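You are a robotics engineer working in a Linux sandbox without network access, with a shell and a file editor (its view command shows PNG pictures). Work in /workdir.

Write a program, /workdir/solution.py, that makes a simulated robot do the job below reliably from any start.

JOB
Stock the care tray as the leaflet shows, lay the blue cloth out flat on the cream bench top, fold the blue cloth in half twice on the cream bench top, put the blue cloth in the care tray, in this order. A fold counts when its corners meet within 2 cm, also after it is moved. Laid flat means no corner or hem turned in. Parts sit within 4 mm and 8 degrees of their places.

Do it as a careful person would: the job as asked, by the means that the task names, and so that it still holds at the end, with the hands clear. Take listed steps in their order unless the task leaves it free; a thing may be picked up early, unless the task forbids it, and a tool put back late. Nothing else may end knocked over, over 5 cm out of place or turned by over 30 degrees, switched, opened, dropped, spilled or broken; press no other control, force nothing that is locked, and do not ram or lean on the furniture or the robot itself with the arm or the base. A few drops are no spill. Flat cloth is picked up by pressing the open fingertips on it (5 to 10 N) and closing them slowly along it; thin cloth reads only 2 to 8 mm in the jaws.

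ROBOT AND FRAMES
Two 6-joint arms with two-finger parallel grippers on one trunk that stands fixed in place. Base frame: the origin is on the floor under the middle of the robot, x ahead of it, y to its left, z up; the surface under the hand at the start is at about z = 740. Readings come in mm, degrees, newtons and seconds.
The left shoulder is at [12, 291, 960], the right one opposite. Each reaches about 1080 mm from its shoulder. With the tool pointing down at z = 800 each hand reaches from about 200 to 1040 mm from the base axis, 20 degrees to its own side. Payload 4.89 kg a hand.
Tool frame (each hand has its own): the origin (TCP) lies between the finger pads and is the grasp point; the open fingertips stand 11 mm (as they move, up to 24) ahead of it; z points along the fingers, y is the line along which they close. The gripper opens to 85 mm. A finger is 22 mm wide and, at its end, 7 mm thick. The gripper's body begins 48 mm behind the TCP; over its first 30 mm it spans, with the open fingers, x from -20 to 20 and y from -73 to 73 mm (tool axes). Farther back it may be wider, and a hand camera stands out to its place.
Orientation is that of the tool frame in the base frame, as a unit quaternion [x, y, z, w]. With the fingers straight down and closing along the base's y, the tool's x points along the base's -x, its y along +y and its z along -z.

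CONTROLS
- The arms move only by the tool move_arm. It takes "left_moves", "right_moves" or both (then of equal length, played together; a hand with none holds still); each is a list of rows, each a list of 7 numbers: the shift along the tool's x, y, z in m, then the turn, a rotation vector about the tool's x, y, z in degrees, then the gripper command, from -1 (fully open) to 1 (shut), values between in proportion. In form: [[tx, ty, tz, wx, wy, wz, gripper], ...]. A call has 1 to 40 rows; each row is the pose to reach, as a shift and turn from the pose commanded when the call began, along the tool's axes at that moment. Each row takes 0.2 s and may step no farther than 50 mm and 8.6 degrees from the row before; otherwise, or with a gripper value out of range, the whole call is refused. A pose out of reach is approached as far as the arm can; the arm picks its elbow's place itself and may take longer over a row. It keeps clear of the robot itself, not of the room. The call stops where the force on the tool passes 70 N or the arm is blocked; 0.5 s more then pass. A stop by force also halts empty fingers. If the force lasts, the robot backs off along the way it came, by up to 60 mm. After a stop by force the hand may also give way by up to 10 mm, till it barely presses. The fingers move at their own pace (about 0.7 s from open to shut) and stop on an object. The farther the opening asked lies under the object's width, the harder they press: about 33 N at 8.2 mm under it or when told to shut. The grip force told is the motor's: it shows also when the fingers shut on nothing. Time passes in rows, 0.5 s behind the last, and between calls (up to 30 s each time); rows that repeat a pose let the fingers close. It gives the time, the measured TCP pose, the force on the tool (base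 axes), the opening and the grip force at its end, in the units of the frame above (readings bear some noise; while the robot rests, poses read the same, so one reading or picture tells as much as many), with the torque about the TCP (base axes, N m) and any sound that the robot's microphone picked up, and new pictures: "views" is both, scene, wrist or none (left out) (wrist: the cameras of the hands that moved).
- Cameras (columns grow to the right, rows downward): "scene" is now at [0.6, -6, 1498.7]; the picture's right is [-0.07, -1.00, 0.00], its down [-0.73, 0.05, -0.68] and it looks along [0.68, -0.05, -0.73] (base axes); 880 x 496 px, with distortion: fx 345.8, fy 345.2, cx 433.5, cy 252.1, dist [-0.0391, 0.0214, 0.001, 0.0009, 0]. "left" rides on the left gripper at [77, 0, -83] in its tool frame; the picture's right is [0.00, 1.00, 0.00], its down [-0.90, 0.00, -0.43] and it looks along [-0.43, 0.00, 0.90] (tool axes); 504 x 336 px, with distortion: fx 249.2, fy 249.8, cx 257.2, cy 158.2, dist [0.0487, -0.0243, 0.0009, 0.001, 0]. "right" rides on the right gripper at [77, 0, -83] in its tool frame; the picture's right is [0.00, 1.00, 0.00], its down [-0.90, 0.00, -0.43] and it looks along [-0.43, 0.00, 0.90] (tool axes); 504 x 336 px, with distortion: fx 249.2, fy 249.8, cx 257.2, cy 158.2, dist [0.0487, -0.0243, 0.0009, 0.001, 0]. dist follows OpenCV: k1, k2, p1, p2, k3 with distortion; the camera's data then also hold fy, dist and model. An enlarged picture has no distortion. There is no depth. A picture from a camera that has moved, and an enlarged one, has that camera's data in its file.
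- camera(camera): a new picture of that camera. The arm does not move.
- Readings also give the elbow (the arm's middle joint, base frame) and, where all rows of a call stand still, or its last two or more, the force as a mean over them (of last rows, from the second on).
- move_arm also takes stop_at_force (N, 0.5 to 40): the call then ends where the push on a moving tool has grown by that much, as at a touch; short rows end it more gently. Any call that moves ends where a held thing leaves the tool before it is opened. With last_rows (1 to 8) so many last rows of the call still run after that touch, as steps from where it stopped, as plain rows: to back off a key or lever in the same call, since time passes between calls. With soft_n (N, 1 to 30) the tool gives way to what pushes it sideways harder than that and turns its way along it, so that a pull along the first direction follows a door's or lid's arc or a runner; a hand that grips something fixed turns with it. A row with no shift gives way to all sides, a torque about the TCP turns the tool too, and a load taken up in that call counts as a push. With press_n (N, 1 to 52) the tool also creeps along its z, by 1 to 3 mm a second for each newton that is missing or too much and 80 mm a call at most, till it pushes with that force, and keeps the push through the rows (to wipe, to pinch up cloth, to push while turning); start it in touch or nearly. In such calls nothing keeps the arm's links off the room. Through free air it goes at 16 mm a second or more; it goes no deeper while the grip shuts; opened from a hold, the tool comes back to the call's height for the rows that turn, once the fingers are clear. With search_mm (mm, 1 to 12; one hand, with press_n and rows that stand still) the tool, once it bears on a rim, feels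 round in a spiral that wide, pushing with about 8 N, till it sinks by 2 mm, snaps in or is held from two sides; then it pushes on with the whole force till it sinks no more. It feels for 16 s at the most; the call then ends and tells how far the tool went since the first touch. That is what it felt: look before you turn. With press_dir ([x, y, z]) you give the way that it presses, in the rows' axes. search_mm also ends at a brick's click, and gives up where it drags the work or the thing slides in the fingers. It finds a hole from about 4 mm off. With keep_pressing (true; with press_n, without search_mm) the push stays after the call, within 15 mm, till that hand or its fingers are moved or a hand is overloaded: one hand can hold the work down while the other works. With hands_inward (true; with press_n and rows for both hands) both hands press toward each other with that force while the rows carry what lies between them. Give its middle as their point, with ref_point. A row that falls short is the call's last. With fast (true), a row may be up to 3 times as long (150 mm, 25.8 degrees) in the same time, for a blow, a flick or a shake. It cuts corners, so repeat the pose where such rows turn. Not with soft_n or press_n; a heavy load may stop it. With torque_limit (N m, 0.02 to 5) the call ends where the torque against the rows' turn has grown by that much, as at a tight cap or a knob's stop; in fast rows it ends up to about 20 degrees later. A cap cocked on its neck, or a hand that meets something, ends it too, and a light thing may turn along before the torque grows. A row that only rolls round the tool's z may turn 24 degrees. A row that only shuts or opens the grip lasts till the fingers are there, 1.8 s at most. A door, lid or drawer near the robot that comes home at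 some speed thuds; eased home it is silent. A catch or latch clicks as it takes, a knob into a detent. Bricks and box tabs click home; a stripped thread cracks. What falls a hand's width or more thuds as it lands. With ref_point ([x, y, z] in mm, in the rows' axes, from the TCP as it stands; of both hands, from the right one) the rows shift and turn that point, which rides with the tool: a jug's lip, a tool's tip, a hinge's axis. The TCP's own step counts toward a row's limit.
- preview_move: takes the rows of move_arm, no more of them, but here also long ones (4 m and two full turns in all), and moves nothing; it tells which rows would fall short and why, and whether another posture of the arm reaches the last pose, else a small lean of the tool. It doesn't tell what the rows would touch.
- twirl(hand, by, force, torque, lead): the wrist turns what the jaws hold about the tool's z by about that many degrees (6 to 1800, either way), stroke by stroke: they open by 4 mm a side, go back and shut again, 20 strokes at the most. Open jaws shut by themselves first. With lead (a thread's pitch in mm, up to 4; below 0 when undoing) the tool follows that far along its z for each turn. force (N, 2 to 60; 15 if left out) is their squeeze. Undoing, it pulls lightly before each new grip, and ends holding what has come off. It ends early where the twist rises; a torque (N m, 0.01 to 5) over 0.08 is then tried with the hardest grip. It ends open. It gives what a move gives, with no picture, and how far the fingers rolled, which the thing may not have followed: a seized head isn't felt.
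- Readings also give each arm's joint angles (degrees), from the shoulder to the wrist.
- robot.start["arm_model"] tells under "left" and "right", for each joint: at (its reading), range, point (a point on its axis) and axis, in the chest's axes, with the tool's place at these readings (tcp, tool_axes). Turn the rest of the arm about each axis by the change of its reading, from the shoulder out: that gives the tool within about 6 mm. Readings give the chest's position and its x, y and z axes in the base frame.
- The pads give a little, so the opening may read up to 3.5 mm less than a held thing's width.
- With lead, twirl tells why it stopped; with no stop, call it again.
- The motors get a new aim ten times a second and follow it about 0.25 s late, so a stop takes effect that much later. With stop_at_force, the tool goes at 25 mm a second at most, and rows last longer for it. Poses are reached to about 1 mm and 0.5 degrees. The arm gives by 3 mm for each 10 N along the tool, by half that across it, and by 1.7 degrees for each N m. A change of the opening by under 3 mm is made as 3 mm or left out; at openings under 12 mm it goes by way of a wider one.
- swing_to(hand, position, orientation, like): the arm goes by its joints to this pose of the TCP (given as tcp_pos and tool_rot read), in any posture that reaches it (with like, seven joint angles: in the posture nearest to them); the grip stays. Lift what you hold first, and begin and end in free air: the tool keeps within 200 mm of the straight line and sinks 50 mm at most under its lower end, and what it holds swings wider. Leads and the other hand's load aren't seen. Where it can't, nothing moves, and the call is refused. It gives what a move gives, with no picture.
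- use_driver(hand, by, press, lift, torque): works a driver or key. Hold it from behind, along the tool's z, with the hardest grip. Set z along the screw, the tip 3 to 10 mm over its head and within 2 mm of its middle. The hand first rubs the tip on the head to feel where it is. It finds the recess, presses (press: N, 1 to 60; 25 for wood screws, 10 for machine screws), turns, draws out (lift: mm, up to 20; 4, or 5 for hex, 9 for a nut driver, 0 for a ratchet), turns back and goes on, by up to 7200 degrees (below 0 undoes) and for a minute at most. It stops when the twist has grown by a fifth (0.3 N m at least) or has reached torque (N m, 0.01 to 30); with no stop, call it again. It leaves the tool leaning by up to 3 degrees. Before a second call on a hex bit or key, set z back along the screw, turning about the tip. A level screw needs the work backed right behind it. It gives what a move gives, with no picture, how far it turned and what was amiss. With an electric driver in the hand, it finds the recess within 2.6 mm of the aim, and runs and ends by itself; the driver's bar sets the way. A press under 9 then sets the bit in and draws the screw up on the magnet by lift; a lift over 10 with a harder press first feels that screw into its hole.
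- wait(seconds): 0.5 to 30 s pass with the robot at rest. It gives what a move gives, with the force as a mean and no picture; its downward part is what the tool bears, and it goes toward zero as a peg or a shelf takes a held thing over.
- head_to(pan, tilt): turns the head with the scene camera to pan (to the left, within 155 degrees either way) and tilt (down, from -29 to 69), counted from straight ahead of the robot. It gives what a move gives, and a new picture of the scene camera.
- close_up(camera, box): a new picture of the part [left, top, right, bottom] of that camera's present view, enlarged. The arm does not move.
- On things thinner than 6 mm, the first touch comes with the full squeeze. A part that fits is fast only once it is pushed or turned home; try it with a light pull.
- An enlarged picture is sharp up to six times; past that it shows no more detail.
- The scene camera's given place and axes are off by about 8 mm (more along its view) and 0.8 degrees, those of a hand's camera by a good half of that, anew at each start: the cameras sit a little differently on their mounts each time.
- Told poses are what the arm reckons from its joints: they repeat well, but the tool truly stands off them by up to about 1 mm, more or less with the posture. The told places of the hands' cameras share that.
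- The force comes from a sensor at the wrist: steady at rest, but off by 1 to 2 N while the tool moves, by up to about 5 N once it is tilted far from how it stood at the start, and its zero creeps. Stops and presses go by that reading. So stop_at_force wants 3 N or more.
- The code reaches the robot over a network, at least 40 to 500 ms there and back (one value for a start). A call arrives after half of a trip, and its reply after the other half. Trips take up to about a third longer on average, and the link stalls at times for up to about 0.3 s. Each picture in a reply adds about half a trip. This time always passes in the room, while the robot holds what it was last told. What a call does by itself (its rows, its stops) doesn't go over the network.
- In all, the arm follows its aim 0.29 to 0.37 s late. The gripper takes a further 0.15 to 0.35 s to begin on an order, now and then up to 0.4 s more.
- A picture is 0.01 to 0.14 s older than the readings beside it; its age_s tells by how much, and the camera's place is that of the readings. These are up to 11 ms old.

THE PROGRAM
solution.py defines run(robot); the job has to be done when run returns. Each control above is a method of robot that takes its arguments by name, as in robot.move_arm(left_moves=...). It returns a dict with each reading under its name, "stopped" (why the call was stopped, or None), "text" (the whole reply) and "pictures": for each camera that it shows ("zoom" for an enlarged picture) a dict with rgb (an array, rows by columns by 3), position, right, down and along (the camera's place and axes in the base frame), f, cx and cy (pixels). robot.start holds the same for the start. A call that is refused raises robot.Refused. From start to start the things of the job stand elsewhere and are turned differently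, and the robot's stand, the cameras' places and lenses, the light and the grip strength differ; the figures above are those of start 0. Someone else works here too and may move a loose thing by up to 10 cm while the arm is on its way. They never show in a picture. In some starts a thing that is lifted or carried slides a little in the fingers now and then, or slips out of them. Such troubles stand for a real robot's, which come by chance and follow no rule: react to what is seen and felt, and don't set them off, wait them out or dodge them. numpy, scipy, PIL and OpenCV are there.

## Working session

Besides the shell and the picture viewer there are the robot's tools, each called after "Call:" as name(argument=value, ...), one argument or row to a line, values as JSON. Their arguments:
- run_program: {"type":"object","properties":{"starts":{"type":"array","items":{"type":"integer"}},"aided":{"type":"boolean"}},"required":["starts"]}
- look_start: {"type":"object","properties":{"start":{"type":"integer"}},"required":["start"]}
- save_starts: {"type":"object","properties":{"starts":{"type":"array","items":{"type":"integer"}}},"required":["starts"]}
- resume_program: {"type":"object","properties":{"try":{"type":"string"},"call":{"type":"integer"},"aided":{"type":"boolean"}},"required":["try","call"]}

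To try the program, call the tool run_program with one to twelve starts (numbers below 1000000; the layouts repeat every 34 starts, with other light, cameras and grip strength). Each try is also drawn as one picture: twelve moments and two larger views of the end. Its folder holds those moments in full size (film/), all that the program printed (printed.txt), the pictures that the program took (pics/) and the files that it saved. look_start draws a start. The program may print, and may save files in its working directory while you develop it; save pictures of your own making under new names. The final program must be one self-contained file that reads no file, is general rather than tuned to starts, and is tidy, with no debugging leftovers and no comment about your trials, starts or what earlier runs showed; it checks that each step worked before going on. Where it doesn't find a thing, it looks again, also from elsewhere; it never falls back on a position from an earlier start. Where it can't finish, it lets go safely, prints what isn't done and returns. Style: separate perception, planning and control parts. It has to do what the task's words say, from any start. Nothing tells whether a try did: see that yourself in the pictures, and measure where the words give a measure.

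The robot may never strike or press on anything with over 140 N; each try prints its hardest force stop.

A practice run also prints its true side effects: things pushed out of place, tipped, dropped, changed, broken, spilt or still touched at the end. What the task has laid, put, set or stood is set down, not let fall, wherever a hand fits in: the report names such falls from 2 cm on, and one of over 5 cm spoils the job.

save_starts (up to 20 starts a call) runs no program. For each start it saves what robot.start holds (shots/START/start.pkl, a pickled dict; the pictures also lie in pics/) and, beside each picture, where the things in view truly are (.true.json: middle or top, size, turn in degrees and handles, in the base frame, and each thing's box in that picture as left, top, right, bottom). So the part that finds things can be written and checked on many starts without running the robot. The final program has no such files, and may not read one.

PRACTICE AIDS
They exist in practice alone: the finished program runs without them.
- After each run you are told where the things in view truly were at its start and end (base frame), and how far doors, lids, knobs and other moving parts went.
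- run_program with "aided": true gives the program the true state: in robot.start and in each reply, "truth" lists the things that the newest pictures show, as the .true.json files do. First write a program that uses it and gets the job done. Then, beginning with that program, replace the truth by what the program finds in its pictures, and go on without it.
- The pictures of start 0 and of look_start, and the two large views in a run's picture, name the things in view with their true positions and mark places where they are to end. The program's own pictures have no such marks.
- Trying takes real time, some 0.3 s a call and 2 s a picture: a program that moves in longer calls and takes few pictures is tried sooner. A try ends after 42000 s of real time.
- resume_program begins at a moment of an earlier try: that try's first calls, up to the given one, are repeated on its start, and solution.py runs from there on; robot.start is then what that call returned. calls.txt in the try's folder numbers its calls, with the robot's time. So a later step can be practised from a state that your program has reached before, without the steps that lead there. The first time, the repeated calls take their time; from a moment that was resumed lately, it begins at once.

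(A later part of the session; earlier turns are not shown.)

```bash
cd /workdir && cat src/f_cloth.py src/i_cloth_plans.py src/j_fold_plans.py
```

```text
def blueness(view, reference, points):
    """About 1 where the view shows the cloth's colour at the points, about 0 elsewhere, NaN out of sight."""
    shade = shades(view.colours(points), reference)
    return np.minimum((shade[..., 2] - shade[..., 1]) / 0.76, shade[..., 2] / 0.3)


def largest_part(mask):
    labels, count = ndimage.label(mask)
    return labels == 1 + np.argmax(np.bincount(labels.ravel())[1:]) if count else mask


def spot_cloth(view, reference, bench):
    """Points of the bench top that the cloth covers in a view from afar."""
    corners = [bench.point(u, v) for u in (-20, BENCH_DEPTH) for v in (-BENCH_WIDTH / 2, BENCH_WIDTH / 2)]
    plan = Plan(np.min(corners, 0), np.max(corners, 0), BENCH_Z + 10, 5.0)
    blue = (np.nan_to_num(blueness(view, reference, plan.points)) > 0.55) & (bench.inset(plan.points) > 0)
    points = plan.points[largest_part(ndimage.binary_opening(blue))]
    return points if len(points) > 150 else None


# A place to pinch, with the bearing from there into the cloth.
Pinch = namedtuple("Pinch", "point inward")
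# A point of the outline: its index there, its angle, and how much it is like a corner that lies flat (0 to 1).
Tip = namedtuple("Tip", "point inward index angle squareness")


class Outline:
    """The cloth as seen from above: points 1 mm apart, running anticlockwise."""

    def __init__(self, plan, blue):
        mask = ndimage.binary_fill_holes(largest_part(ndimage.binary_opening(np.nan_to_num(blue) > 0.5)))
        self.area = float(mask.sum()) * plan.step ** 2
        self.whole = self.area > 4000 and not (ndimage.binary_dilation(mask, iterations=5) & np.isnan(blue)).any()
        if self.area > 500:
            self.centre = plan.points[mask].mean(0)
            border = max(cv2.findContours(mask.astype(np.uint8), cv2.RETR_EXTERNAL, cv2.CHAIN_APPROX_NONE)[0], key=len)
            points = plan.place(ndimage.gaussian_filter1d(border[:, 0, ::-1].astype(float), 1.0, axis=0, mode="wrap"))
            if np.cross(points - self.centre, np.roll(points, -1, 0) - self.centre)[:, 2].sum() < 0:
                points = points[::-1]
            runs = np.cumsum(np.linalg.norm(points - np.roll(points, 1, 0), axis=1))
            self.points = np.column_stack([np.interp(np.arange(runs[-1]), runs, each, period=runs[-1]) for each in points.T])
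            self.tips = self._tips()

    def run(self, first, count):
        return self.points[(first + np.arange(min(count, 0), max(count, 0))) % len(self.points)]

    def _tips(self):
        ahead, behind = (np.roll(self.points, shift, 0) - self.points for shift in (-25, 25))
        angles = np.degrees(np.arctan2(np.cross(ahead, behind)[:, 2], (ahead * behind).sum(1))) % 360
        tips = []
        for index in np.flatnonzero((angles == ndimage.minimum_filter1d(angles, 41, mode="wrap")) & (angles < 148)):
            point = self.points[index]
            legs = [self.run(index + 8 * way, 70 * way) for way in (1, -1)]
            lines = [fit_line(leg) for leg in legs]
            ways = [way * np.sign(way @ (middle - point)) for middle, way in lines]
            angle = (bearing(ways[1]) - bearing(ways[0])) % 360
            bent = max(abs(np.cross(np.vstack([leg, point]) - middle, way)[:, 2]).max()
                       for leg, (middle, way) in zip(legs, lines))
            squareness = math.exp(-0.5 * ((angle - 90) / 12) ** 2 - 0.5 * (bent / 5) ** 2)
            tips.append(Tip(point, bearing(ahead[index]) + angles[index] / 2, int(index), float(angles[index]), squareness))
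        return tips

    def bulge(self, first, last):
        """How far the outline strays from the straight line, on its way from one tip to another."""
        points = self.run(first.index, (last.index - first.index) % len(self.points))
        return float(abs(np.cross(points - first.point, unit(last.point - first.point))[:, 2]).max())

    def quadrangle(self):
        """The corners of the four lines that fit the outline, anticlockwise, and the outline's distances from them."""
        box = cv2.boxPoints(cv2.minAreaRect(self.points[:, :2].astype(np.float32)))
        corners = sorted((at(corner, self.centre[2]) for corner in box), key=lambda corner: bearing(corner - self.centre))
        for _ in range(3):
            sides = np.array([side_distance(self.points, corners[i], corners[(i + 1) % 4]) for i in range(4)])
            lines = []
            for i in range(4):
                own = self.points[sides.argmin(0) == i]
                lines.append(fit_line(own, 3.0) if len(own) > 10 else (corners[i], unit(corners[(i + 1) % 4] - corners[i])))
            corners = [meeting(lines[i - 1], lines[i]) for i in range(4)]
        return np.array(corners), np.min([side_distance(self.points, corners[i - 1], corners[i]) for i in range(4)], 0)

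    def nearest(self, point):
        return self.points[np.argmin(np.linalg.norm(self.points - point, axis=1))]


def fit_line(points, tolerance=None):
    """A point of the best line and its direction; with a tolerance, points farther off count less."""
    weights = np.ones(len(points))
    for _ in range(4 if tolerance else 1):
        middle = weights @ points / weights.sum()
        way = np.linalg.svd((points - middle) * np.sqrt(weights)[:, None], full_matrices=False)[2][0]
        weights = 1 / (1 + (np.cross(points - middle, way)[:, 2] / (tolerance or 1)) ** 2) ** 2
    return middle, way


def meeting(first, second):
    return first[0] + first[1] * cross(second[0] - first[0], second[1])[2] / (cross(first[1], second[1])[2] or 1e-6)


def side_distance(points, first, last):
    share = np.clip((points - first) @ (last - first) / max(norm(last - first) ** 2, 1e-6), 0, 1)
    return np.linalg.norm(points - first - share[:, None] * (last - first), axis=1)


def see_cloth(views, references, near, bench, z=BENCH_Z + 2):
    """The cloth's outline from views that may each show a part of it; the first view that shows a place counts."""
    plan = Plan.around(near, 380, z, 1.0)
    blue = np.full(plan.points.shape[:2], np.nan)
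    for view, reference in zip(views, references):
        seen = blueness(view, reference, plan.points)
        seen[~(view.shows(plan.points))] = np.nan
        blue = np.where(np.isnan(blue), seen, blue)
    blue[bench.inset(plan.points) < -40] = 0
    return Outline(plan, blue)


PINCH_OPENING = 44.0
HALF = CLOTH_SIDE / 2
UPRIGHT = (0, 8, -8, 16, -16, 24, -24, 32, -32)

# How cloth is moved. profile: its way down, as how far before the end and how high the fingertips are;
# twists: by how much a hand's yaw may differ from the best one; pitches: those that a hand may take.
Style = namedtuple("Style", "profile opening twists pitches")
TRAIL = Style(((440, 395), (390, 350), (35, 22)), 48.0, (0, 30, -30, 60, -60, 90), UPRIGHT)
SPREAD = Style(((345, 275), (275, 215), (30, 21)), PINCH_OPENING, (0, 20, -20, 45, -45, 70, -70), UPRIGHT)


def fingertips_at(point, axes, opening=0.0):
    """The pose whose fingertips are over the point, with their lowest edge at its height."""
    lead, lean = fingertip_lead(opening), axes[2, 0]
    middle = (lead - 4) * axes[:, 2] - 4 * np.clip(lean * 10, -1, 1) * axes[:, 0]
    return Pose(at(point - middle, point[2] - lead * axes[2, 2] + 11 * abs(lean)), axes)


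def pinch_pose(arm, world, point, yaw, opening=PINCH_OPENING, pitches=UPRIGHT):
    """Both fingertips level at the point, with the first of the pitches that the arm allows. None if none does."""
    for pitch in pitches:
        pose = fingertips_at(point, tool_axes(yaw, pitch), opening)
        if (min(arm.slack(pose), arm.slack(Pose(pose.p + UP * 50, pose.R))) > 8
                and world.clearance(arm.spheres(pose, opening)) > 4):
            return pose
    return None


def air_pose(arm, point, axes):
    """The fingertips at the point, with these axes or leaning farther outward."""
    for lean in range(0, 45, 4):
        pose = fingertips_at(point, leaned(axes, bearing(point - arm.base), lean))
        if arm.slack(pose) > 8:
            return pose
    return None


def lean_of(pose):
    return math.degrees(math.acos(min(1.0, -pose.R[2, 2])))


def things_margin(world, points):
    return np.minimum(world.tray.footprint_distance(points), world.distance(points + UP * 15))


def clear_way(arms, world, stations):
    """Whether the hands can go through their stations in step."""
    if any(pose is None for poses in stations.values() for pose in poses):
        return False
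    for legs in zip(*(zip(poses, poses[1:]) for poses in stations.values())):
        paths = [[first] + arms[hand].between(first, last, 5) for hand, (first, last) in zip(stations, legs)]
        for poses in zip(*paths):
            spheres = [arms[hand].spheres(pose, 20.0) for hand, pose in zip(stations, poses)]
            if (min(arms[hand].slack(pose) for hand, pose in zip(stations, poses)) < 1
                    or min(world.clearance(each) for each in spheres) < 3
                    or len(spheres) == 2 and gap_between(*spheres) < 8):
                return False
    return True


def laying(arms, world, holds, ends, toward, profile):
    """Stations that lift held cloth and lay it down, moving toward a bearing. None if there is no way.

    holds: the hands' present poses; ends: the last places of their fingertips, with their axes there."""
    stations, back, top = {}, heading(toward + 180), profile[0][1]
    starts = {hand: at(end.p + back * profile[0][0], BENCH_Z + top) for hand, end in ends.items()}
    route = np.mean([np.linspace(holds[hand].p, starts[hand], 5) for hand in ends], 0)
    crossing = world.tray.footprint_distance(route).min() < 10
    for hand, end in ends.items():
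        arm, now = arms[hand], holds[hand]
        if crossing:
            rise = [air_pose(arm, at(now.p, BENCH_Z + top + 110), now.R),
                    air_pose(arm, at(now.p + 2 * starts[hand], 3 * (BENCH_Z + top + 110)) / 3, end.R)]
        else:
            rise = [air_pose(arm, at((2 * now.p + starts[hand]) / 3, max(now.p[2], BENCH_Z + 0.75 * top)), now.R)]
        down = [air_pose(arm, end.p + back * before + UP * height, end.R) for before, height in profile]
        stations[hand] = [now] + rise + down + [fingertips_at(end.p + UP * 2, end.R)]
    return stations if clear_way(arms, world, stations) else None


def strain(arm, pose):
    return lean_of(pose) + 0.03 * abs(wrap(yaw_of(pose.R) - arm.facing(pose)))


def hand_ways(arm, world, pinch, end, style):
    """Costs, pinching poses and ends for one hand, the best first; it may face into the cloth or away from it."""
    ways = []
    for twist, turn in itertools.product(style.twists, (0, 180)):
        hold = pinch_pose(arm, world, pinch.point, pinch.inward + twist + turn, style.opening, style.pitches)
        for slip in style.twists if hold else ():
            last = pinch_pose(arm, world, end.point, end.inward + twist + turn + slip, style.opening, style.pitches)
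            if last:
                cost = strain(arm, hold) + strain(arm, last) + 0.6 * (abs(twist) + abs(slip)) + 0.02 * turn
                ways.append((cost, hold, Pose(end.point, last.R)))
                break
    return sorted(ways, key=lambda way: way[0])[:4]


def plan_lay(arms, world, pinches, ends, toward, style):
    """The best way to pinch the cloth and lay it down: its cost and the hands' stations, or None."""
    ways = itertools.product(*(hand_ways(arms[hand], world, pinches[hand], ends[hand], style) for hand in pinches))
    for chosen in sorted(ways, key=lambda chosen: sum(way[0] for way in chosen)):
        costs, holds, lasts = (dict(zip(pinches, each)) for each in zip(*chosen))
        stations = laying(arms, world, holds, lasts, toward, style.profile)
        if stations:
            return sum(costs.values()), stations
    return None


def free_margin(world, points):
    """How far the points are from the bench's edges and from all things on it."""
    return np.minimum(world.bench.inset(points), things_margin(world, points))


def stretch_for(arm, points, yaw):
    """A cost that grows where the arm has to lean to pinch at the points with this yaw."""
    reach = (points - arm.base) * (1, 1, 0)
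    distance = np.linalg.norm(reach, axis=-1)
    return 0.02 * distance + 0.3 * np.maximum(distance - 870, 0) / np.maximum(abs(reach @ heading(yaw)) / distance, 0.2)


def hem_ends(site, way, span=CLOTH_SIDE - 24, shift=0.0):
    """Where the hands end when they lay the cloth on the site moving along its u (way 1) or against it (-1)."""
    return {hand: Pinch(site.point(way * (HALF - 12), side * span / 2 + shift), site.yaw + bearing((-way, -side)))
            for hand, side in (("left", 1), ("right", -1))}


def plan_site(arms, world):
    """Where to spread the cloth: a square whose left side the left hand reaches, and its right side the right one."""
    centres = Plan.around(world.tray.centre, 560, BENCH_Z, 12.0).points.reshape(-1, 3)
    centres = centres[free_margin(world, centres) > HALF]
    border = np.array([(u, v, 0) for u in (-1, -0.5, 0, 0.5, 1) for v in (-1, -0.5, 0, 0.5, 1) if max(abs(u), abs(v)) == 1])
    run_up = np.array([(u, v, 0) for u in (-1.3, 1.3) for v in (-1, 0, 1)])
    options = []
    for yaw in world.bench.yaw + np.arange(-60, 61, 7.5):
        axes = Placed((0, 0, 0), yaw).axes * HALF
        margin = np.minimum(free_margin(world, centres[:, None] + border @ axes).min(1),
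                            things_margin(world, centres[:, None] + run_up @ axes).min(1) + 15)
        cost = 1.2 * np.maximum(55 - margin, 0) + 0.05 * abs(yaw) + sum(
            stretch_for(arms[hand], centres + np.array([way, side, 0]) @ axes, yaw + bearing((way, side)))
            for hand, side in (("left", 1), ("right", -1)) for way in (1, -1))
        options += [(cost[i], Placed(centres[i], yaw)) for i in np.flatnonzero(margin > 12)]
    for _, site in sorted(options, key=lambda option: option[0])[:120]:
        if all(plan_lay(arms, world, hem_ends(site, way), hem_ends(site, way), site.yaw + 90 - 90 * way,
                        SPREAD._replace(twists=(0,))) for way in (1, -1)):
            return site
    return None


def trail_lines(arms, world, site):
    """Ends and bearings for trailing the cloth so that one hand gets at its tip and the other at its sides."""
    ends = Plan.around(site.centre, 300, BENCH_Z, 20.0).points.reshape(-1, 3)
    shape = np.array([(0, 0, 0), (-270, -90, 0), (-270, 90, 0), (-400, 0, 0), (-140, -50, 0), (-140, 50, 0)])
    options = []
    for toward in site.yaw + np.r_[-150:-29:15, 30:151:15]:
        points = ends[:, None] + shape @ Placed((0, 0, 0), toward).axes
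        margin = free_margin(world, points).min(1)
        hand = "right" if wrap(toward - site.yaw) < 0 else "left"
        cost = (1.2 * np.maximum(55 - margin, 0) + stretch_for(arms[hand], ends, toward)
                + stretch_for(arms[OTHER[hand]], points[:, 1], toward + 70)
                + stretch_for(arms[OTHER[hand]], points[:, 2], toward - 70) + 0.1 * abs(abs(wrap(toward - site.yaw)) - 90)
                + 0.03 * np.linalg.norm(points[:, 4:].mean(1) - site.centre, axis=1))
        best = np.argmin(np.where(margin > 10, cost, 1e6))
        if margin[best] > 10:
            options.append((cost[best], ends[best], toward))
    return [option[1:] for option in sorted(options, key=lambda option: option[0])]


def bite(tip, depth=17.0):
    return Pinch(at(tip.point, BENCH_Z) + heading(tip.inward) * depth, tip.inward)


def plan_trail(arms, world, lines, pinch):
    """Stations for one hand that pinches the cloth and trails it out, or None."""
    for end, toward in lines[:6]:
        plans = [plan_lay(arms, world, {hand: pinch}, {hand: Pinch(end, toward + 180)}, toward, TRAIL) for hand in HANDS]
        if any(plans):
            return min(filter(None, plans), key=lambda plan: plan[0])[1]
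    return None


def plan_trail_on(arms, world, lines, hand, now):
    """Stations for a hand that holds the cloth already, or None."""
    for (end, toward), twist in itertools.product(lines, (0, 45, -45, 90, -90, 180)):
        last = pinch_pose(arms[hand], world, end, yaw_of(now.R) + twist)
        stations = last and laying(arms, world, {hand: now}, {hand: Pose(end, last.R)}, toward, TRAIL.profile)
        if stations:
            return stations
    return None


def plan_spread(arms, world, site, outline, tips):
    """Stations for both hands that take the cloth by two tips and lay it on the site, the same face up. Or None."""
    plans = []
    for left, right in (tips, tips[::-1]):
        across = left.point - right.point
        way = 1 if cross(across, outline.centre - right.point)[2] > 0 else -1
        pinches = {"left": bite(left), "right": bite(right)}
        ends = hem_ends(site, way, min(apart(pinches["left"].point, pinches["right"].point) - 6, CLOTH_SIDE))
        turn = abs(wrap(bearing(across) - site.yaw - 90))
        plan = turn < 125 and plan_lay(arms, world, pinches, ends, site.yaw + 90 - 90 * way, SPREAD)
        if plan:
            plans.append((plan[0] + 0.1 * turn, plan[1]))
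    return min(plans, key=lambda plan: plan[0])[1] if plans else None


# A place where the cloth was let go, and the belief that it is a corner.
Mark = namedtuple("Mark", "point belief")


def corner_beliefs(outline, marks):
    """For each tip, how likely it is a corner of the cloth, and whether the cloth was last held there."""
    beliefs = [max(np.interp(tip.angle, (70, 100, 112, 125, 148), (0.85, 0.7, 0.4, 0.15, 0.03)), tip.squareness)
               for tip in outline.tips]
    stale = [False] * len(beliefs)
    for mark in marks:
        distances = [apart(tip.point, mark.point) for tip in outline.tips]
        held, farthest = np.argmin(distances), np.argmax(distances)
        if distances[held] < 50:
            beliefs[held], stale[held] = max(mark.belief, outline.tips[held].squareness), True
        if len(marks) == 1:
            beliefs[farthest] = max(beliefs[farthest], 0.9)
            beliefs[held] = 0.95 if distances[farthest] > 340 else min(beliefs[held], 0.3)
    return beliefs, stale


def choose_tips(outline, marks, missed, restart, rng):
    """What to take the cloth by next, the best first: two tips or one, each with the belief that it is a corner.

    missed: places where a pinch got nothing; restart: whether to let it hang from one tip in any case."""
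    tips, (beliefs, stale) = outline.tips, corner_beliefs(outline, marks)
    heaped = outline.area < 0.3 * CLOTH_SIDE ** 2
    choices = [(0.1 * belief + 0.0002 * apart(tip.point, outline.centre) - 0.05 * stale[i], (i,))
               for i, (tip, belief) in enumerate(zip(tips, beliefs))]
    for i, j in () if heaped or restart else itertools.combinations(range(len(tips)), 2):
        span = apart(tips[i].point, tips[j].point)
        bulge = min(outline.bulge(tips[i], tips[j]), outline.bulge(tips[j], tips[i]))
        low, high = sorted((beliefs[i], beliefs[j]))
        hem = np.interp(span, (200, 270, 300, 320), (0.3, 1, 1, 0)) * np.interp(bulge, (12, 40), (1, 0.5))
        hem *= 0.7 + 0.3 * min(tips[i].squareness, tips[j].squareness)
        rough = np.interp(span, (170, 250, 340, 370), (0, 1, 1, 0)) * np.interp(bulge, (15, 60), (1, 0.8))
        choices.append((high * (low * hem + 0.25 * (1 - low) * rough) * (0.3 if stale[i] and stale[j] else 1), (i, j)))
    ranked = sorted(choices, key=lambda choice: -choice[0] * rng.uniform(0.93, 1.07) * 0.3 ** sum(
        apart(tips[i].point, place) < 30 for i in choice[1] for place in missed))
    return [[(tips[i], beliefs[i]) for i in chosen] for merit, chosen in ranked if merit > 0]


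# How two hands carry a hanging cloth as one: at what height of the fingertips, and its way down as in Style.
Drape = namedtuple("Drape", "height profile opening")
FOLD = Drape(165.0, ((200, 150), (150, 110), (30, 25), (0, 3)), 36.0)
STOW = Drape(215.0, ((150, 160), (140, 125), (25, 25), (0, 3)), 36.0)
PAIR_PITCHES = (0, 8, -8, 14, -14, 20, -20, 26, -26, 32, -32)


def carried_along(pose, first, last):
    """Where a pose gets to when the frame that it rides on goes from first to last."""
    turn = last.axes.T @ first.axes
    return Pose(last.centre + turn @ (pose.p - first.centre), turn @ pose.R)


def pair_holds(arms, world, pinches, opening):
    """Poses in which the two hands can pinch at the two places side by side, the easiest first."""
    pairs = []
    for order in (pinches, pinches[::-1]):
        options = []
        for hand, pinch in zip(HANDS, order):
            poses = [pinch_pose(arms[hand], world, pinch.point, pinch.inward + turn, opening, (pitch,))
                     for turn in (0, 180) for pitch in PAIR_PITCHES]
            options.append([(strain(arms[hand], pose) + 0.02 * lean_of(pose) ** 2, pose, arms[hand].spheres(pose, opening))
                            for pose in poses if pose])
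        pairs += [(left[0] + right[0], {"left": left[1], "right": right[1]})
                  for left, right in itertools.product(*options) if gap_between(left[2], right[2]) > 12]
    return sorted(pairs, key=lambda pair: pair[0])


def drape_frames(first, last, style):
    """From the frame of the pinch straight up, across, and down along the last frame's u."""
    start, turn = at(last.point(-style.profile[0][0], 0), BENCH_Z), wrap(last.yaw - first.yaw)
    shares = np.linspace(0, 1, 2 + int(abs(turn) // 15))
    return ([first] + [Placed(first.centre + share * (start - first.centre) + UP * style.height, first.yaw + share * turn)
                       for share in shares]
            + [Placed(last.point(-before, 0, height), last.yaw) for before, height in style.profile])


def plan_drape(arms, world, holds, first, last, style, tries=4):
    """The cost and the stations that take the cloth from one frame to the other by one of the holds, or None."""
    frames = drape_frames(first, last, style)
    for cost, hold in holds:
        if all(arms[hand].slack(carried_along(hold[hand], first, frame)) > 6 for frame in frames[::-1] for hand in HANDS):
            stations = {hand: [carried_along(hold[hand], first, frame) for frame in frames] for hand in HANDS}
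            if clear_way(arms, world, stations):
                return cost, stations
            tries -= 1
            if not tries:
                break
    return None


def line_pinches(line, length, insets=(15.0, 15.0)):
    """Places near the ends of a line that runs along its frame's v."""
    return [Pinch(line.point(0, side * (length / 2 - inset)), line.yaw - side * 90) for side, inset in zip((1, -1), insets)]


def handy_yaw(arms, point):
    """The yaw of a frame at the point whose v lies squarely before both arms."""
    return bearing(sum(unit(at(point - arm.base)) for arm in arms.values()))


def askew(arms, frame):
    return abs(wrap(2 * (frame.yaw - handy_yaw(arms, frame.centre)))) / 2


def fold_places(arms, world, near, length, skew):
    """Frames for the spine of a fold of this length, with room for the cloth behind it, the best first.

    skew: by how much the spine should lie askew before the arms."""
    centres = Plan.around(near, 240, BENCH_Z, 30.0).points.reshape(-1, 3)
    shape = np.array([(u, v * length / 2, 0) for u in (0, -70, -HALF, -200) for v in (-1, 0, 1)])
    options = []
    for yaw in range(0, 360, 15):
        points = centres[:, None] + shape @ Placed((0, 0, 0), yaw).axes
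        margin = np.minimum(free_margin(world, points[:, :9]).min(1), things_margin(world, points[:, 9:]).min(1) + 10)
        middles = points[:, 4]
        reach = np.max([np.linalg.norm((middles - arm.base)[:, :2], axis=1) for arm in arms.values()], 0)
        cost = 0.6 * np.maximum(70 - margin, 0) + 0.1 * np.maximum(reach - 700, 0) + 0.02 * np.linalg.norm(middles - near, axis=1)
        for i in np.argsort(np.where(margin > 20, cost, 1e6))[:4]:
            if margin[i] > 20:
                frame = Placed(centres[i], yaw)
                options.append((cost[i] + 0.3 * abs(askew(arms, frame) - skew), frame))
    return [frame for _, frame in sorted(options, key=lambda option: option[0])]


def plan_fold(arms, world, line, pinches, places, style, then=None):
    """Stations that fold the cloth along the line and the frame where its spine ends, or None.

    then: tells whether the next step can be done from a place."""
    holds, plans = pair_holds(arms, world, pinches, style.opening), []
    for rank, place in enumerate(places[:40] if holds else ()):
        first = Placed(line.centre, line.yaw + 180 * (abs(wrap(place.yaw - line.yaw)) > 90))
        plan = plan_drape(arms, world, holds, first, place, style)
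        if plan and (then is None or then(place)):
            plans.append((plan[0] + rank + 0.1 * abs(wrap(place.yaw - first.yaw)), plan[1], place))
            if len(plans) == 3:
                break
    return min(plans, key=lambda plan: plan[0]) if plans else None


def stow_places(tray):
    """Frames for the edge by which the folded cloth is laid into the compartment."""
    middle = tray.compartment()
    return [Placed(middle + heading(tray.yaw + turn) * (HALF / 2 - 18), tray.yaw + turn) for turn in (-90, 90, 180, 0)]
```

```bash
cd /workdir && cat src/q_cloth.py src/m_control.py src/z_debug.py
```

```text
class ClothHandling:
    """Looks at the cloth, pinches it and lays it down."""

    def __init__(self, control, survey):
        self.control, self.survey, self.world, self.arms = control, survey, control.world, control.arms
        self.near = None

    def find(self):
        """Finds the cloth anywhere on the bench, from the head."""
        control, world = self.control, self.world
        control.rest()
        for aside in (0, 350, -350):
            view = control.turn_head(world.bench.point(250, aside))
            points = spot_cloth(view, self.survey.reference(view), world.bench)
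            if points is not None:
                return at(points.mean(0), BENCH_Z)
        raise Trouble("the blue cloth was not found")

    def look(self, distance=480):
        """The cloth's whole outline, from a hand's camera."""
        control, views = self.control, []
        for attempt in range(5):
            if self.near is None:
                self.near, views = self.find(), []
            hand = self.survey.overlook(self.near, distance + 20 * attempt, sights=(-18, -28, -5))
            if hand:
                box = [self.near + (x, y, 0) for x in (-0.45 * distance, 0.45 * distance) for y in (-0.45 * distance, 0.45 * distance)]
                whole = control.look(hand)
                views = [control.enlarge(whole, box), whole] + views
                outline = see_cloth(views, [self.survey.reference(view) for view in views], self.near, self.world.bench)
                if outline.whole:
                    self.near = at(outline.centre, BENCH_Z)
                    show(outline, views)
                    return outline
            self.near = at(outline.centre, BENCH_Z) if hand and outline.area > 4000 else None
        raise Trouble("the blue cloth could not be seen whole")

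    def hover(self, poses, opening, height=50):
        """Brings the hands over their poses; a hand without one goes to rest."""
        control = self.control
        control.rest([hand for hand in HANDS if hand not in poses])
        goals = {hand: Pose(pose.p + UP * height, pose.R) for hand, pose in poses.items()}
        for aside in (0, 90, 180):
            for hand in sorted(goals, key=lambda hand: norm(control.pose(hand).p - goals[hand].p)):
                back = unit(at(self.arms[hand].base - goals[hand].p)) + UP * 0.3
                control.travel(hand, Pose(goals[hand].p + aside * back, goals[hand].R), opening)
            stations = {hand: [control.pose(hand), goals[hand]] for hand in goals}
            if (max(norm(first.p - last.p) for first, last in stations.values()) < 1.1 * aside + 5
                    and clear_way(self.arms, self.world, stations)):
                return not (aside and control.move({hand: [goal] for hand, goal in goals.items()}))
        return False

    def pinch(self, poses, opening, force=6):
        """Presses the open fingertips on the cloth and closes them. True if all hands have some of it."""
        control = self.control
        if not self.hover(poses, opening):
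            return False
        control.move({hand: [Pose(pose.p + UP * 2, pose.R)] for hand, pose in poses.items()}, 18)
        control.play({hand: [control.pose(hand)] * 4 for hand in poses}, dict.fromkeys(poses, [opening] * 3 + [0.0]),
                     press_n=force)
        first = [(control.opening(hand), control.state[hand + "_grip_force"]) for hand in poses]
        control.play({hand: [Pose(control.pose(hand).p + UP * 4, control.pose(hand).R)] * 3 for hand in poses})
        note("pinched", first, [(hand, control.opening(hand), control.state[hand + "_grip_force"], lean_of(poses[hand])) for hand in poses])
        return self.holding(poses)

    def holding(self, hands):
        return all(self.control.asked[hand] < 1 < self.control.opening(hand) + 0.1 for hand in hands)

    def release(self, hands, opening=36.0, force=None):
        """Opens the fingers and lifts them; pressing while they open smooths out what they have gathered."""
        control = self.control
        if force:
            control.play({hand: [control.pose(hand)] * 3 for hand in hands}, dict.fromkeys(hands, (0.0, 0.0, opening)),
                         press_n=force)
        else:
            control.grip(hands, opening)
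        control.lift(hands, 60, 20)

    def follow(self, stations, pace=30.0):
        """Carries the cloth through the stations. False if a hand has lost it or was stopped."""
        stopped = self.control.move(stations, pace)
        if stopped or not self.holding(stations): note("LOST", [self.control.opening(hand) for hand in stations])
        return not stopped and self.holding(stations)


class Spreading(ClothHandling):
    """Lays the cloth out flat."""

    def run(self):
        self.world.heap = None
        self.site = plan_site(self.arms, self.world)
        if self.site is None:
            raise Trouble("there is no room to spread the cloth")
        self.lines = trail_lines(self.arms, self.world, self.site)
        note("site", self.site.centre, self.site.yaw, self.lines[0])
        self.marks, self.missed, areas, rng = [], [], [], np.random.default_rng(0)
        for _ in range(ROUNDS):
            outline = self.look()
            if self.is_square(outline):
                return outline
            areas = areas + [outline.area] if len(self.marks) == 2 else []
            stuck = len(areas) >= 3 and areas[-1] < min(1.05 * max(areas[:-2]), 0.75 * CLOTH_SIDE ** 2)
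            choices = choose_tips(outline, self.marks, self.missed, stuck, rng)
            if not any(self.spread(outline, choice) if len(choice) == 2 else self.trail(*choice[0]) for choice in choices):
                raise Trouble("the cloth is out of reach")
        raise Trouble("the cloth is not laid out flat")

    def is_square(self, outline):
        corners, misses = outline.quadrangle()
        if outline.area > 0.8 * CLOTH_SIDE ** 2: note("quad", outline.area / CLOTH_SIDE ** 2, [norm(corners[i] - corners[i - 1]) for i in range(4)],
             [norm(corners[i] - corners[i - 2]) for i in range(2)], misses.max(), [norm(outline.nearest(c) - c) for c in corners])
        return outline.area > 0.95 * CLOTH_SIDE ** 2 and misses.max() < 8

    def take(self, stations, opening):
        """Pinches the cloth at the first stations. If that fails, notes where, and lets go."""
        control = self.control
        if self.pinch({hand: poses[0] for hand, poses in stations.items()}, opening):
            self.missed, self.marks = [], []
            return True
        self.missed += [poses[0].p for hand, poses in stations.items() if not self.holding([hand])]
        shut = [hand for hand in stations if control.asked[hand] < 1]
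        if shut:
            self.release(shut, opening)
        return False

    def trail(self, tip, belief):
        """Takes the cloth by a tip and trails it out on the bench. False if there is no way to."""
        stations = plan_trail(self.arms, self.world, self.lines, bite(tip, 20))
        note("TRAIL", tip.point, tip.angle, belief, stations and list(stations))
        if stations and self.take(stations, TRAIL.opening):
            self.trail_along(stations, belief)
        return bool(stations)

    def trail_along(self, stations, belief):
        (hand, poses), = stations.items()
        laid = self.follow({hand: poses[1:-3]}) and self.follow({hand: poses[-3:]}, 25)
        if not laid and self.holding([hand]):
            self.lower(hand)
        self.release([hand])
        self.marks = [Mark(at(poses[-1].p, BENCH_Z), belief)] if laid else []
        self.near = at(poses[-1].p + poses[-3].p, 2 * BENCH_Z) / 2 if laid else None

    def lower(self, hand):
        now = self.control.pose(hand)
        self.control.move({hand: [Pose(at(now.p, min(now.p[2], BENCH_Z + 50)), now.R)]}, 25, stop_at_force=15)

    def recover(self):
        """After a carry has gone wrong: one hand lets go, and the other trails out what it still holds."""
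        control = self.control
        keeper = max(HANDS, key=lambda hand: self.holding([hand]))
        control.grip([OTHER[keeper]], PINCH_OPENING)
        control.lift([OTHER[keeper]], 60)
        control.rest([OTHER[keeper]])
        stations = self.holding([keeper]) and plan_trail_on(self.arms, self.world, self.lines, keeper, control.pose(keeper))
        note("RECOVER", keeper, bool(stations))
        if stations:
            self.trail_along(stations, 0.5)
        else:
            if self.holding([keeper]):
                self.lower(keeper)
            self.release([keeper])
            self.near, self.marks = None, []

    def spread(self, outline, choice):
        """Takes the cloth by two tips, draws it taut and lays it on the site. False if there is no way to."""
        tips, beliefs = zip(*choice)
        stations = plan_spread(self.arms, self.world, self.site, outline, tips)
        note("SPREAD", [(tip.point[:2], tip.angle, belief) for tip, belief in choice], apart(tips[0].point, tips[1].point), bool(stations))
        if stations and self.take(stations, SPREAD.opening):
            down = (self.follow({hand: poses[1:-3] for hand, poses in stations.items()})
                    and self.stretch({hand: poses[-4:] for hand, poses in stations.items()}))
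            if down and self.follow({hand: poses[1:] for hand, poses in down.items()}, 25):
                self.release(HANDS, 48.0, 5)
                self.near = self.site.centre
                for hand, poses in stations.items():
                    belief = min(choice, key=lambda each: apart(each[0].point, poses[0].p))[1]
                    self.marks.append(Mark(at(down[hand][-1].p, BENCH_Z), belief))
            else:
                self.recover()
        return bool(stations)

    def stretch(self, stations):
        """Parts the hands till the cloth pulls on them. Returns the stations for that span, or None if it is lost."""
        control = self.control
        slack = control.force("right") - control.force("left")
        for _ in range(15):
            wider = self.widened(stations, 6)
            if not wider:
                break
            control.move({hand: poses[:1] * 2 for hand, poses in wider.items()})
            tension = (control.force("right") - control.force("left") - slack) @ self.site.axes[1] / 2
            if not self.holding(HANDS):
                return None
            if tension < 1.5:
                stations = wider
            if tension > 0.6:
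                break
        note("   tension", _, apart(stations["left"][-1].p, stations["right"][-1].p), tension if wider else None, control.opening("left"), control.opening("right"))
        hang()
        return stations

    def widened(self, stations, extra):
        """The stations with the hands farther apart, by moving the hand that has more room. None if neither has."""
        options = []
        for hand, side in (("left", 1), ("right", -1)):
            poses = [Pose(pose.p + side * extra * self.site.axes[1], pose.R) for pose in stations[hand]]
            room = min(min(self.arms[hand].slack(pose) for pose in poses), free_margin(self.world, at(poses[-1].p, BENCH_Z)) - 20)
            options.append((room, dict(stations, **{hand: poses})))
        room, wider = max(options, key=lambda option: option[0])
        return wider if room > 2 else None


# ======================================================================================
# Control
# ======================================================================================

class Control:
    """The robot's arms, grippers and cameras."""

    def __init__(self, robot, world):
        self.robot, self.world, self.state = robot, world, dict(robot.start)
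        self.arms = {hand: Arm(hand, robot.start) for hand in HANDS}
        self.asked = {hand: min(self.opening(hand), FULL_OPENING) for hand in HANDS}
        self.loads = dict.fromkeys(HANDS)
        self.mounts = {camera: np.zeros(6) for camera in ("scene", *HANDS)}

    def call(self, control, **arguments):
        reply = getattr(self.robot, control)(**arguments)
        self.state.update(reply)
        return reply

    def pose(self, hand):
        return Pose(np.array(self.state[hand + "_tcp_pos"], float),
                    Rotation.from_quat(self.state[hand + "_tool_rot"]).as_matrix())

    def opening(self, hand):
        return float(self.state[hand + "_opening"])

    def force(self, hand):
        return np.array(self.state[hand + "_ft_force"], float)

    def carried(self, hand):
        load, pose = self.loads[hand], self.pose(hand)
        return Item(load.kind, pose.p + pose.R @ load.foot, pose.R @ load.axis)

    def spheres(self, hand):
        return self.arms[hand].spheres(self.pose(hand), self.opening(hand))

    def _rows(self, hand, poses, openings):
        """Rows count from the commanded pose, which lies off the measured one by what the arm gives."""
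        now, force = self.pose(hand), self.force(hand)
        give = (now.R.T @ force) * (0.15, 0.15, 0.3) if norm(force) > 3 else np.zeros(3)
        return [[*((now.R.T @ (pose.p - now.p) + give) / 1000).tolist(), *rotation_vector(now.R.T @ pose.R).tolist(),
                 1 - 2 * min(max(float(opening), 0.0), FULL_OPENING) / FULL_OPENING]
                for pose, opening in zip(poses, openings)]

    def play(self, paths, openings=None, **options):
        """Plays equally long lists of poses, by hand. Returns why the move stopped early, or None."""
        count = len(next(iter(paths.values())))
        openings = {hand: np.broadcast_to((openings or self.asked).get(hand, self.asked[hand]), count)
                    for hand in paths}
        for first in range(0, count, 40):
            part = slice(first, first + 40)
            reply = self.call("move_arm", **options, **{hand + "_moves": self._rows(hand, path[part], openings[hand][part])
                                                        for hand, path in paths.items()})
            self.asked.update({hand: float(openings[hand][part][-1]) for hand in paths})
            if reply["stopped"]:
                return reply["stopped"]
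            if not options and any(norm(self.pose(hand).p - path[part][-1].p) > 12 for hand, path in paths.items()):
                return "fell short"
        return None

    def move(self, stations, pace=45.0, openings=None, **options):
        """Moves the hands in step along straight lines through their stations."""
        paths = {hand: [self.pose(hand)] for hand in stations}
        for goals in zip(*stations.values()):
            count = max(self.arms[hand].steps_between(paths[hand][-1], goal, pace) for hand, goal in zip(stations, goals))
            for hand, goal in zip(stations, goals):
                paths[hand] += self.arms[hand].between(paths[hand][-1], goal, count)
        return self.play({hand: path[1:] for hand, path in paths.items()}, openings, **options)

    def lift(self, hands, height, pace=30.0):
        """Straight up, or as far as the arms reach."""
        goals = {}
        for hand in hands:
            now = self.pose(hand)
            poses = [Pose(now.p + UP * height * share, now.R) for share in (1.0, 0.75, 0.5, 0.25)]
            goals[hand] = [next((pose for pose in poses if self.arms[hand].slack(pose) > 2), now)]
        return self.move(goals, pace)

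    def grip(self, hands, opening, **options):
        return self.play({hand: [self.pose(hand)] for hand in hands}, dict.fromkeys(hands, opening), **options)

    def route(self, hand, goal, opening=None, pace=45.0):
        width = max(self.opening(hand), opening or 0.0)
        return plan_route(self.arms[hand], self.world, self.pose(hand), goal, width, self.spheres(OTHER[hand]),
                          self.loads[hand], pace)

    def travel(self, hand, goal, opening=None, pace=45.0):
        """Takes a hand to a pose in free air by a clear way. Returns why it did not get there, or None."""
        poses = self.route(hand, goal, opening, pace)
        if poses is None:
            return "no clear way"
        return self.play({hand: poses}, None if opening is None else {hand: opening})

    def rest(self, hands=HANDS):
        for hand in sorted(hands, key=lambda hand: -self.pose(hand).p[2]):
            goal, now = self.arms[hand].rest(), self.pose(hand)
            if norm(now.p - goal.p) > 10:
                self.travel(hand, goal)

    def _view(self, picture, camera):
        return View(picture, camera, self.mounts[camera]).hide(np.vstack([self.spheres(hand) for hand in HANDS]))

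    def turn_head(self, target):
        sight = np.asarray(target, float) - self.robot.start["pictures"]["scene"]["position"]
        reply = self.call("head_to", pan=bearing(sight), tilt=math.degrees(math.atan2(-sight[2], apart(sight, (0, 0)))))
        return self._view(reply["pictures"]["scene"], "scene")

    def look(self, camera):
        return self._view(self.call("camera", camera=camera)["pictures"][camera], camera)

    def enlarge(self, view, points, margin=0.0):
        """An enlarged picture of the part of the camera's present view that holds the points."""
        points = np.atleast_2d(points)
        pixels = view.project(points)
        pad = margin * view.focal[0] / max(((points - view.eye) @ view.axes[:, 2]).min(), 30.0)
        low = np.clip(pixels.min(0) - pad, 0, view.size - 24)
        high = np.clip(pixels.max(0) + pad, low + 24, view.size)
        reply = self.call("close_up", camera=view.camera, box=[int(value) for value in (*low, *high)])
        return self._view(reply["pictures"]["zoom"], view.camera)

    def look_closely(self, camera, points, margin):
        return self.enlarge(self.look(camera), points, margin)


import traceback, pickle, time
_LOG = open("log.txt", "w")
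_C = []
def _fmt(a):
    if isinstance(a, (float, np.floating)): return "%.2f" % a if abs(a) < 10 else "%.1f" % a
    if isinstance(a, np.ndarray): return np.array2string(a, precision=1, suppress_small=True, separator=",", max_line_width=300).replace(" ", "").replace("\n", "")
    if isinstance(a, (tuple, list)): return "(" + " ".join(_fmt(x) for x in a) + ")"
    return str(a)
def note(*a):
    print("%5.0f" % (_C[0].state["clock"] if _C else 0), "#%d" % _N[0], *map(_fmt, a), file=_LOG, flush=True)
_N = [0]
_call = Control.call
def _logged(self, control, **k):
    if not _C: _C.append(self)
    r = _call(self, control, **k); _N[0] += 1
    if r.get("stopped"): note("   STOP", r["stopped"][:150])
    if "sound" in r.get("text", "") or "thud" in r.get("text", ""): note("   SOUND", [l for l in r["text"].split("\n") if "sound" in l or "thud" in l])
    return r
Control.call = _logged
_play = Control.play
def _played(self, paths, openings=None, **o):
    r = _play(self, paths, openings, **o)
    if r == "fell short": note("   SHORT", {h: _fmt(self.pose(h).p - p[-1].p) for h, p in paths.items()}, self.state["text"][:400])
    return r
Control.play = _played
_travel = Control.travel
def _travelled(self, hand, goal, *a, **k):
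    r = _travel(self, hand, goal, *a, **k)
    if r == "no clear way": note("   NOWAY", hand, self.pose(hand).p, goal.p)
    return r
Control.travel = _travelled
def truth(name):
    for t in _C[0].state.get("truth") or []:
        if t["name"] == name and "centre" in t: return t
ROUNDS = 10
_S = [0]
def cloth_truth():
    t = truth("blue cloth")
    if not t: return None
    return t
def show(outline, views):
    _S[0] += 1
    plan = Plan.around(outline.centre, 240, BENCH_Z + 2, 1.0)
    im = np.full(plan.points.shape, np.nan)
    for v in views: im = np.where(np.isnan(im), v.colours(plan.points), im)
    im = np.ascontiguousarray((np.nan_to_num(im) * 1.3).clip(0, 255)[::-1, ::-1, ::-1].astype(np.uint8))
    px = lambda p: (int(479 - plan.cell(p)[1]), int(479 - plan.cell(p)[0]))
    for t in outline.tips:
        cv2.line(im, px(t.point), px(t.point + heading(t.inward) * 16), (0, 255, 255), 1)
        cv2.putText(im, "%d/%d" % (t.angle, t.squareness * 10), px(t.point - heading(t.inward) * 12), 0, 0.5, (0, 0, 0), 1)
    t = cloth_truth(); txt = "%d #%d" % (_S[0], _N[0])
    if t:
        for i, c in enumerate(t["own_corners"]): cv2.circle(im, px(c), 4, (0, 0, 255), 2 if c[2] < 747 else 1)
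        txt += " " + str(t.get("lies_open", ""))
        note("TRUE", t.get("lies_open"), np.array(t["own_corners"]))
    cv2.putText(im, txt, (4, 26), 0, 0.9, (0, 0, 200), 2)
    cv2.imwrite("cl_%02d.png" % _S[0], im)
    pickle.dump((outline, t), open("cl_%02d.pkl" % _S[0], "wb")) if False else np.save("cl_%02d.npy" % _S[0], outline.points)
def hang():
    c = _C[0]; c.look_closely("scene", (c.pose("left").p + c.pose("right").p) / 2 - UP * 140, 230)
```

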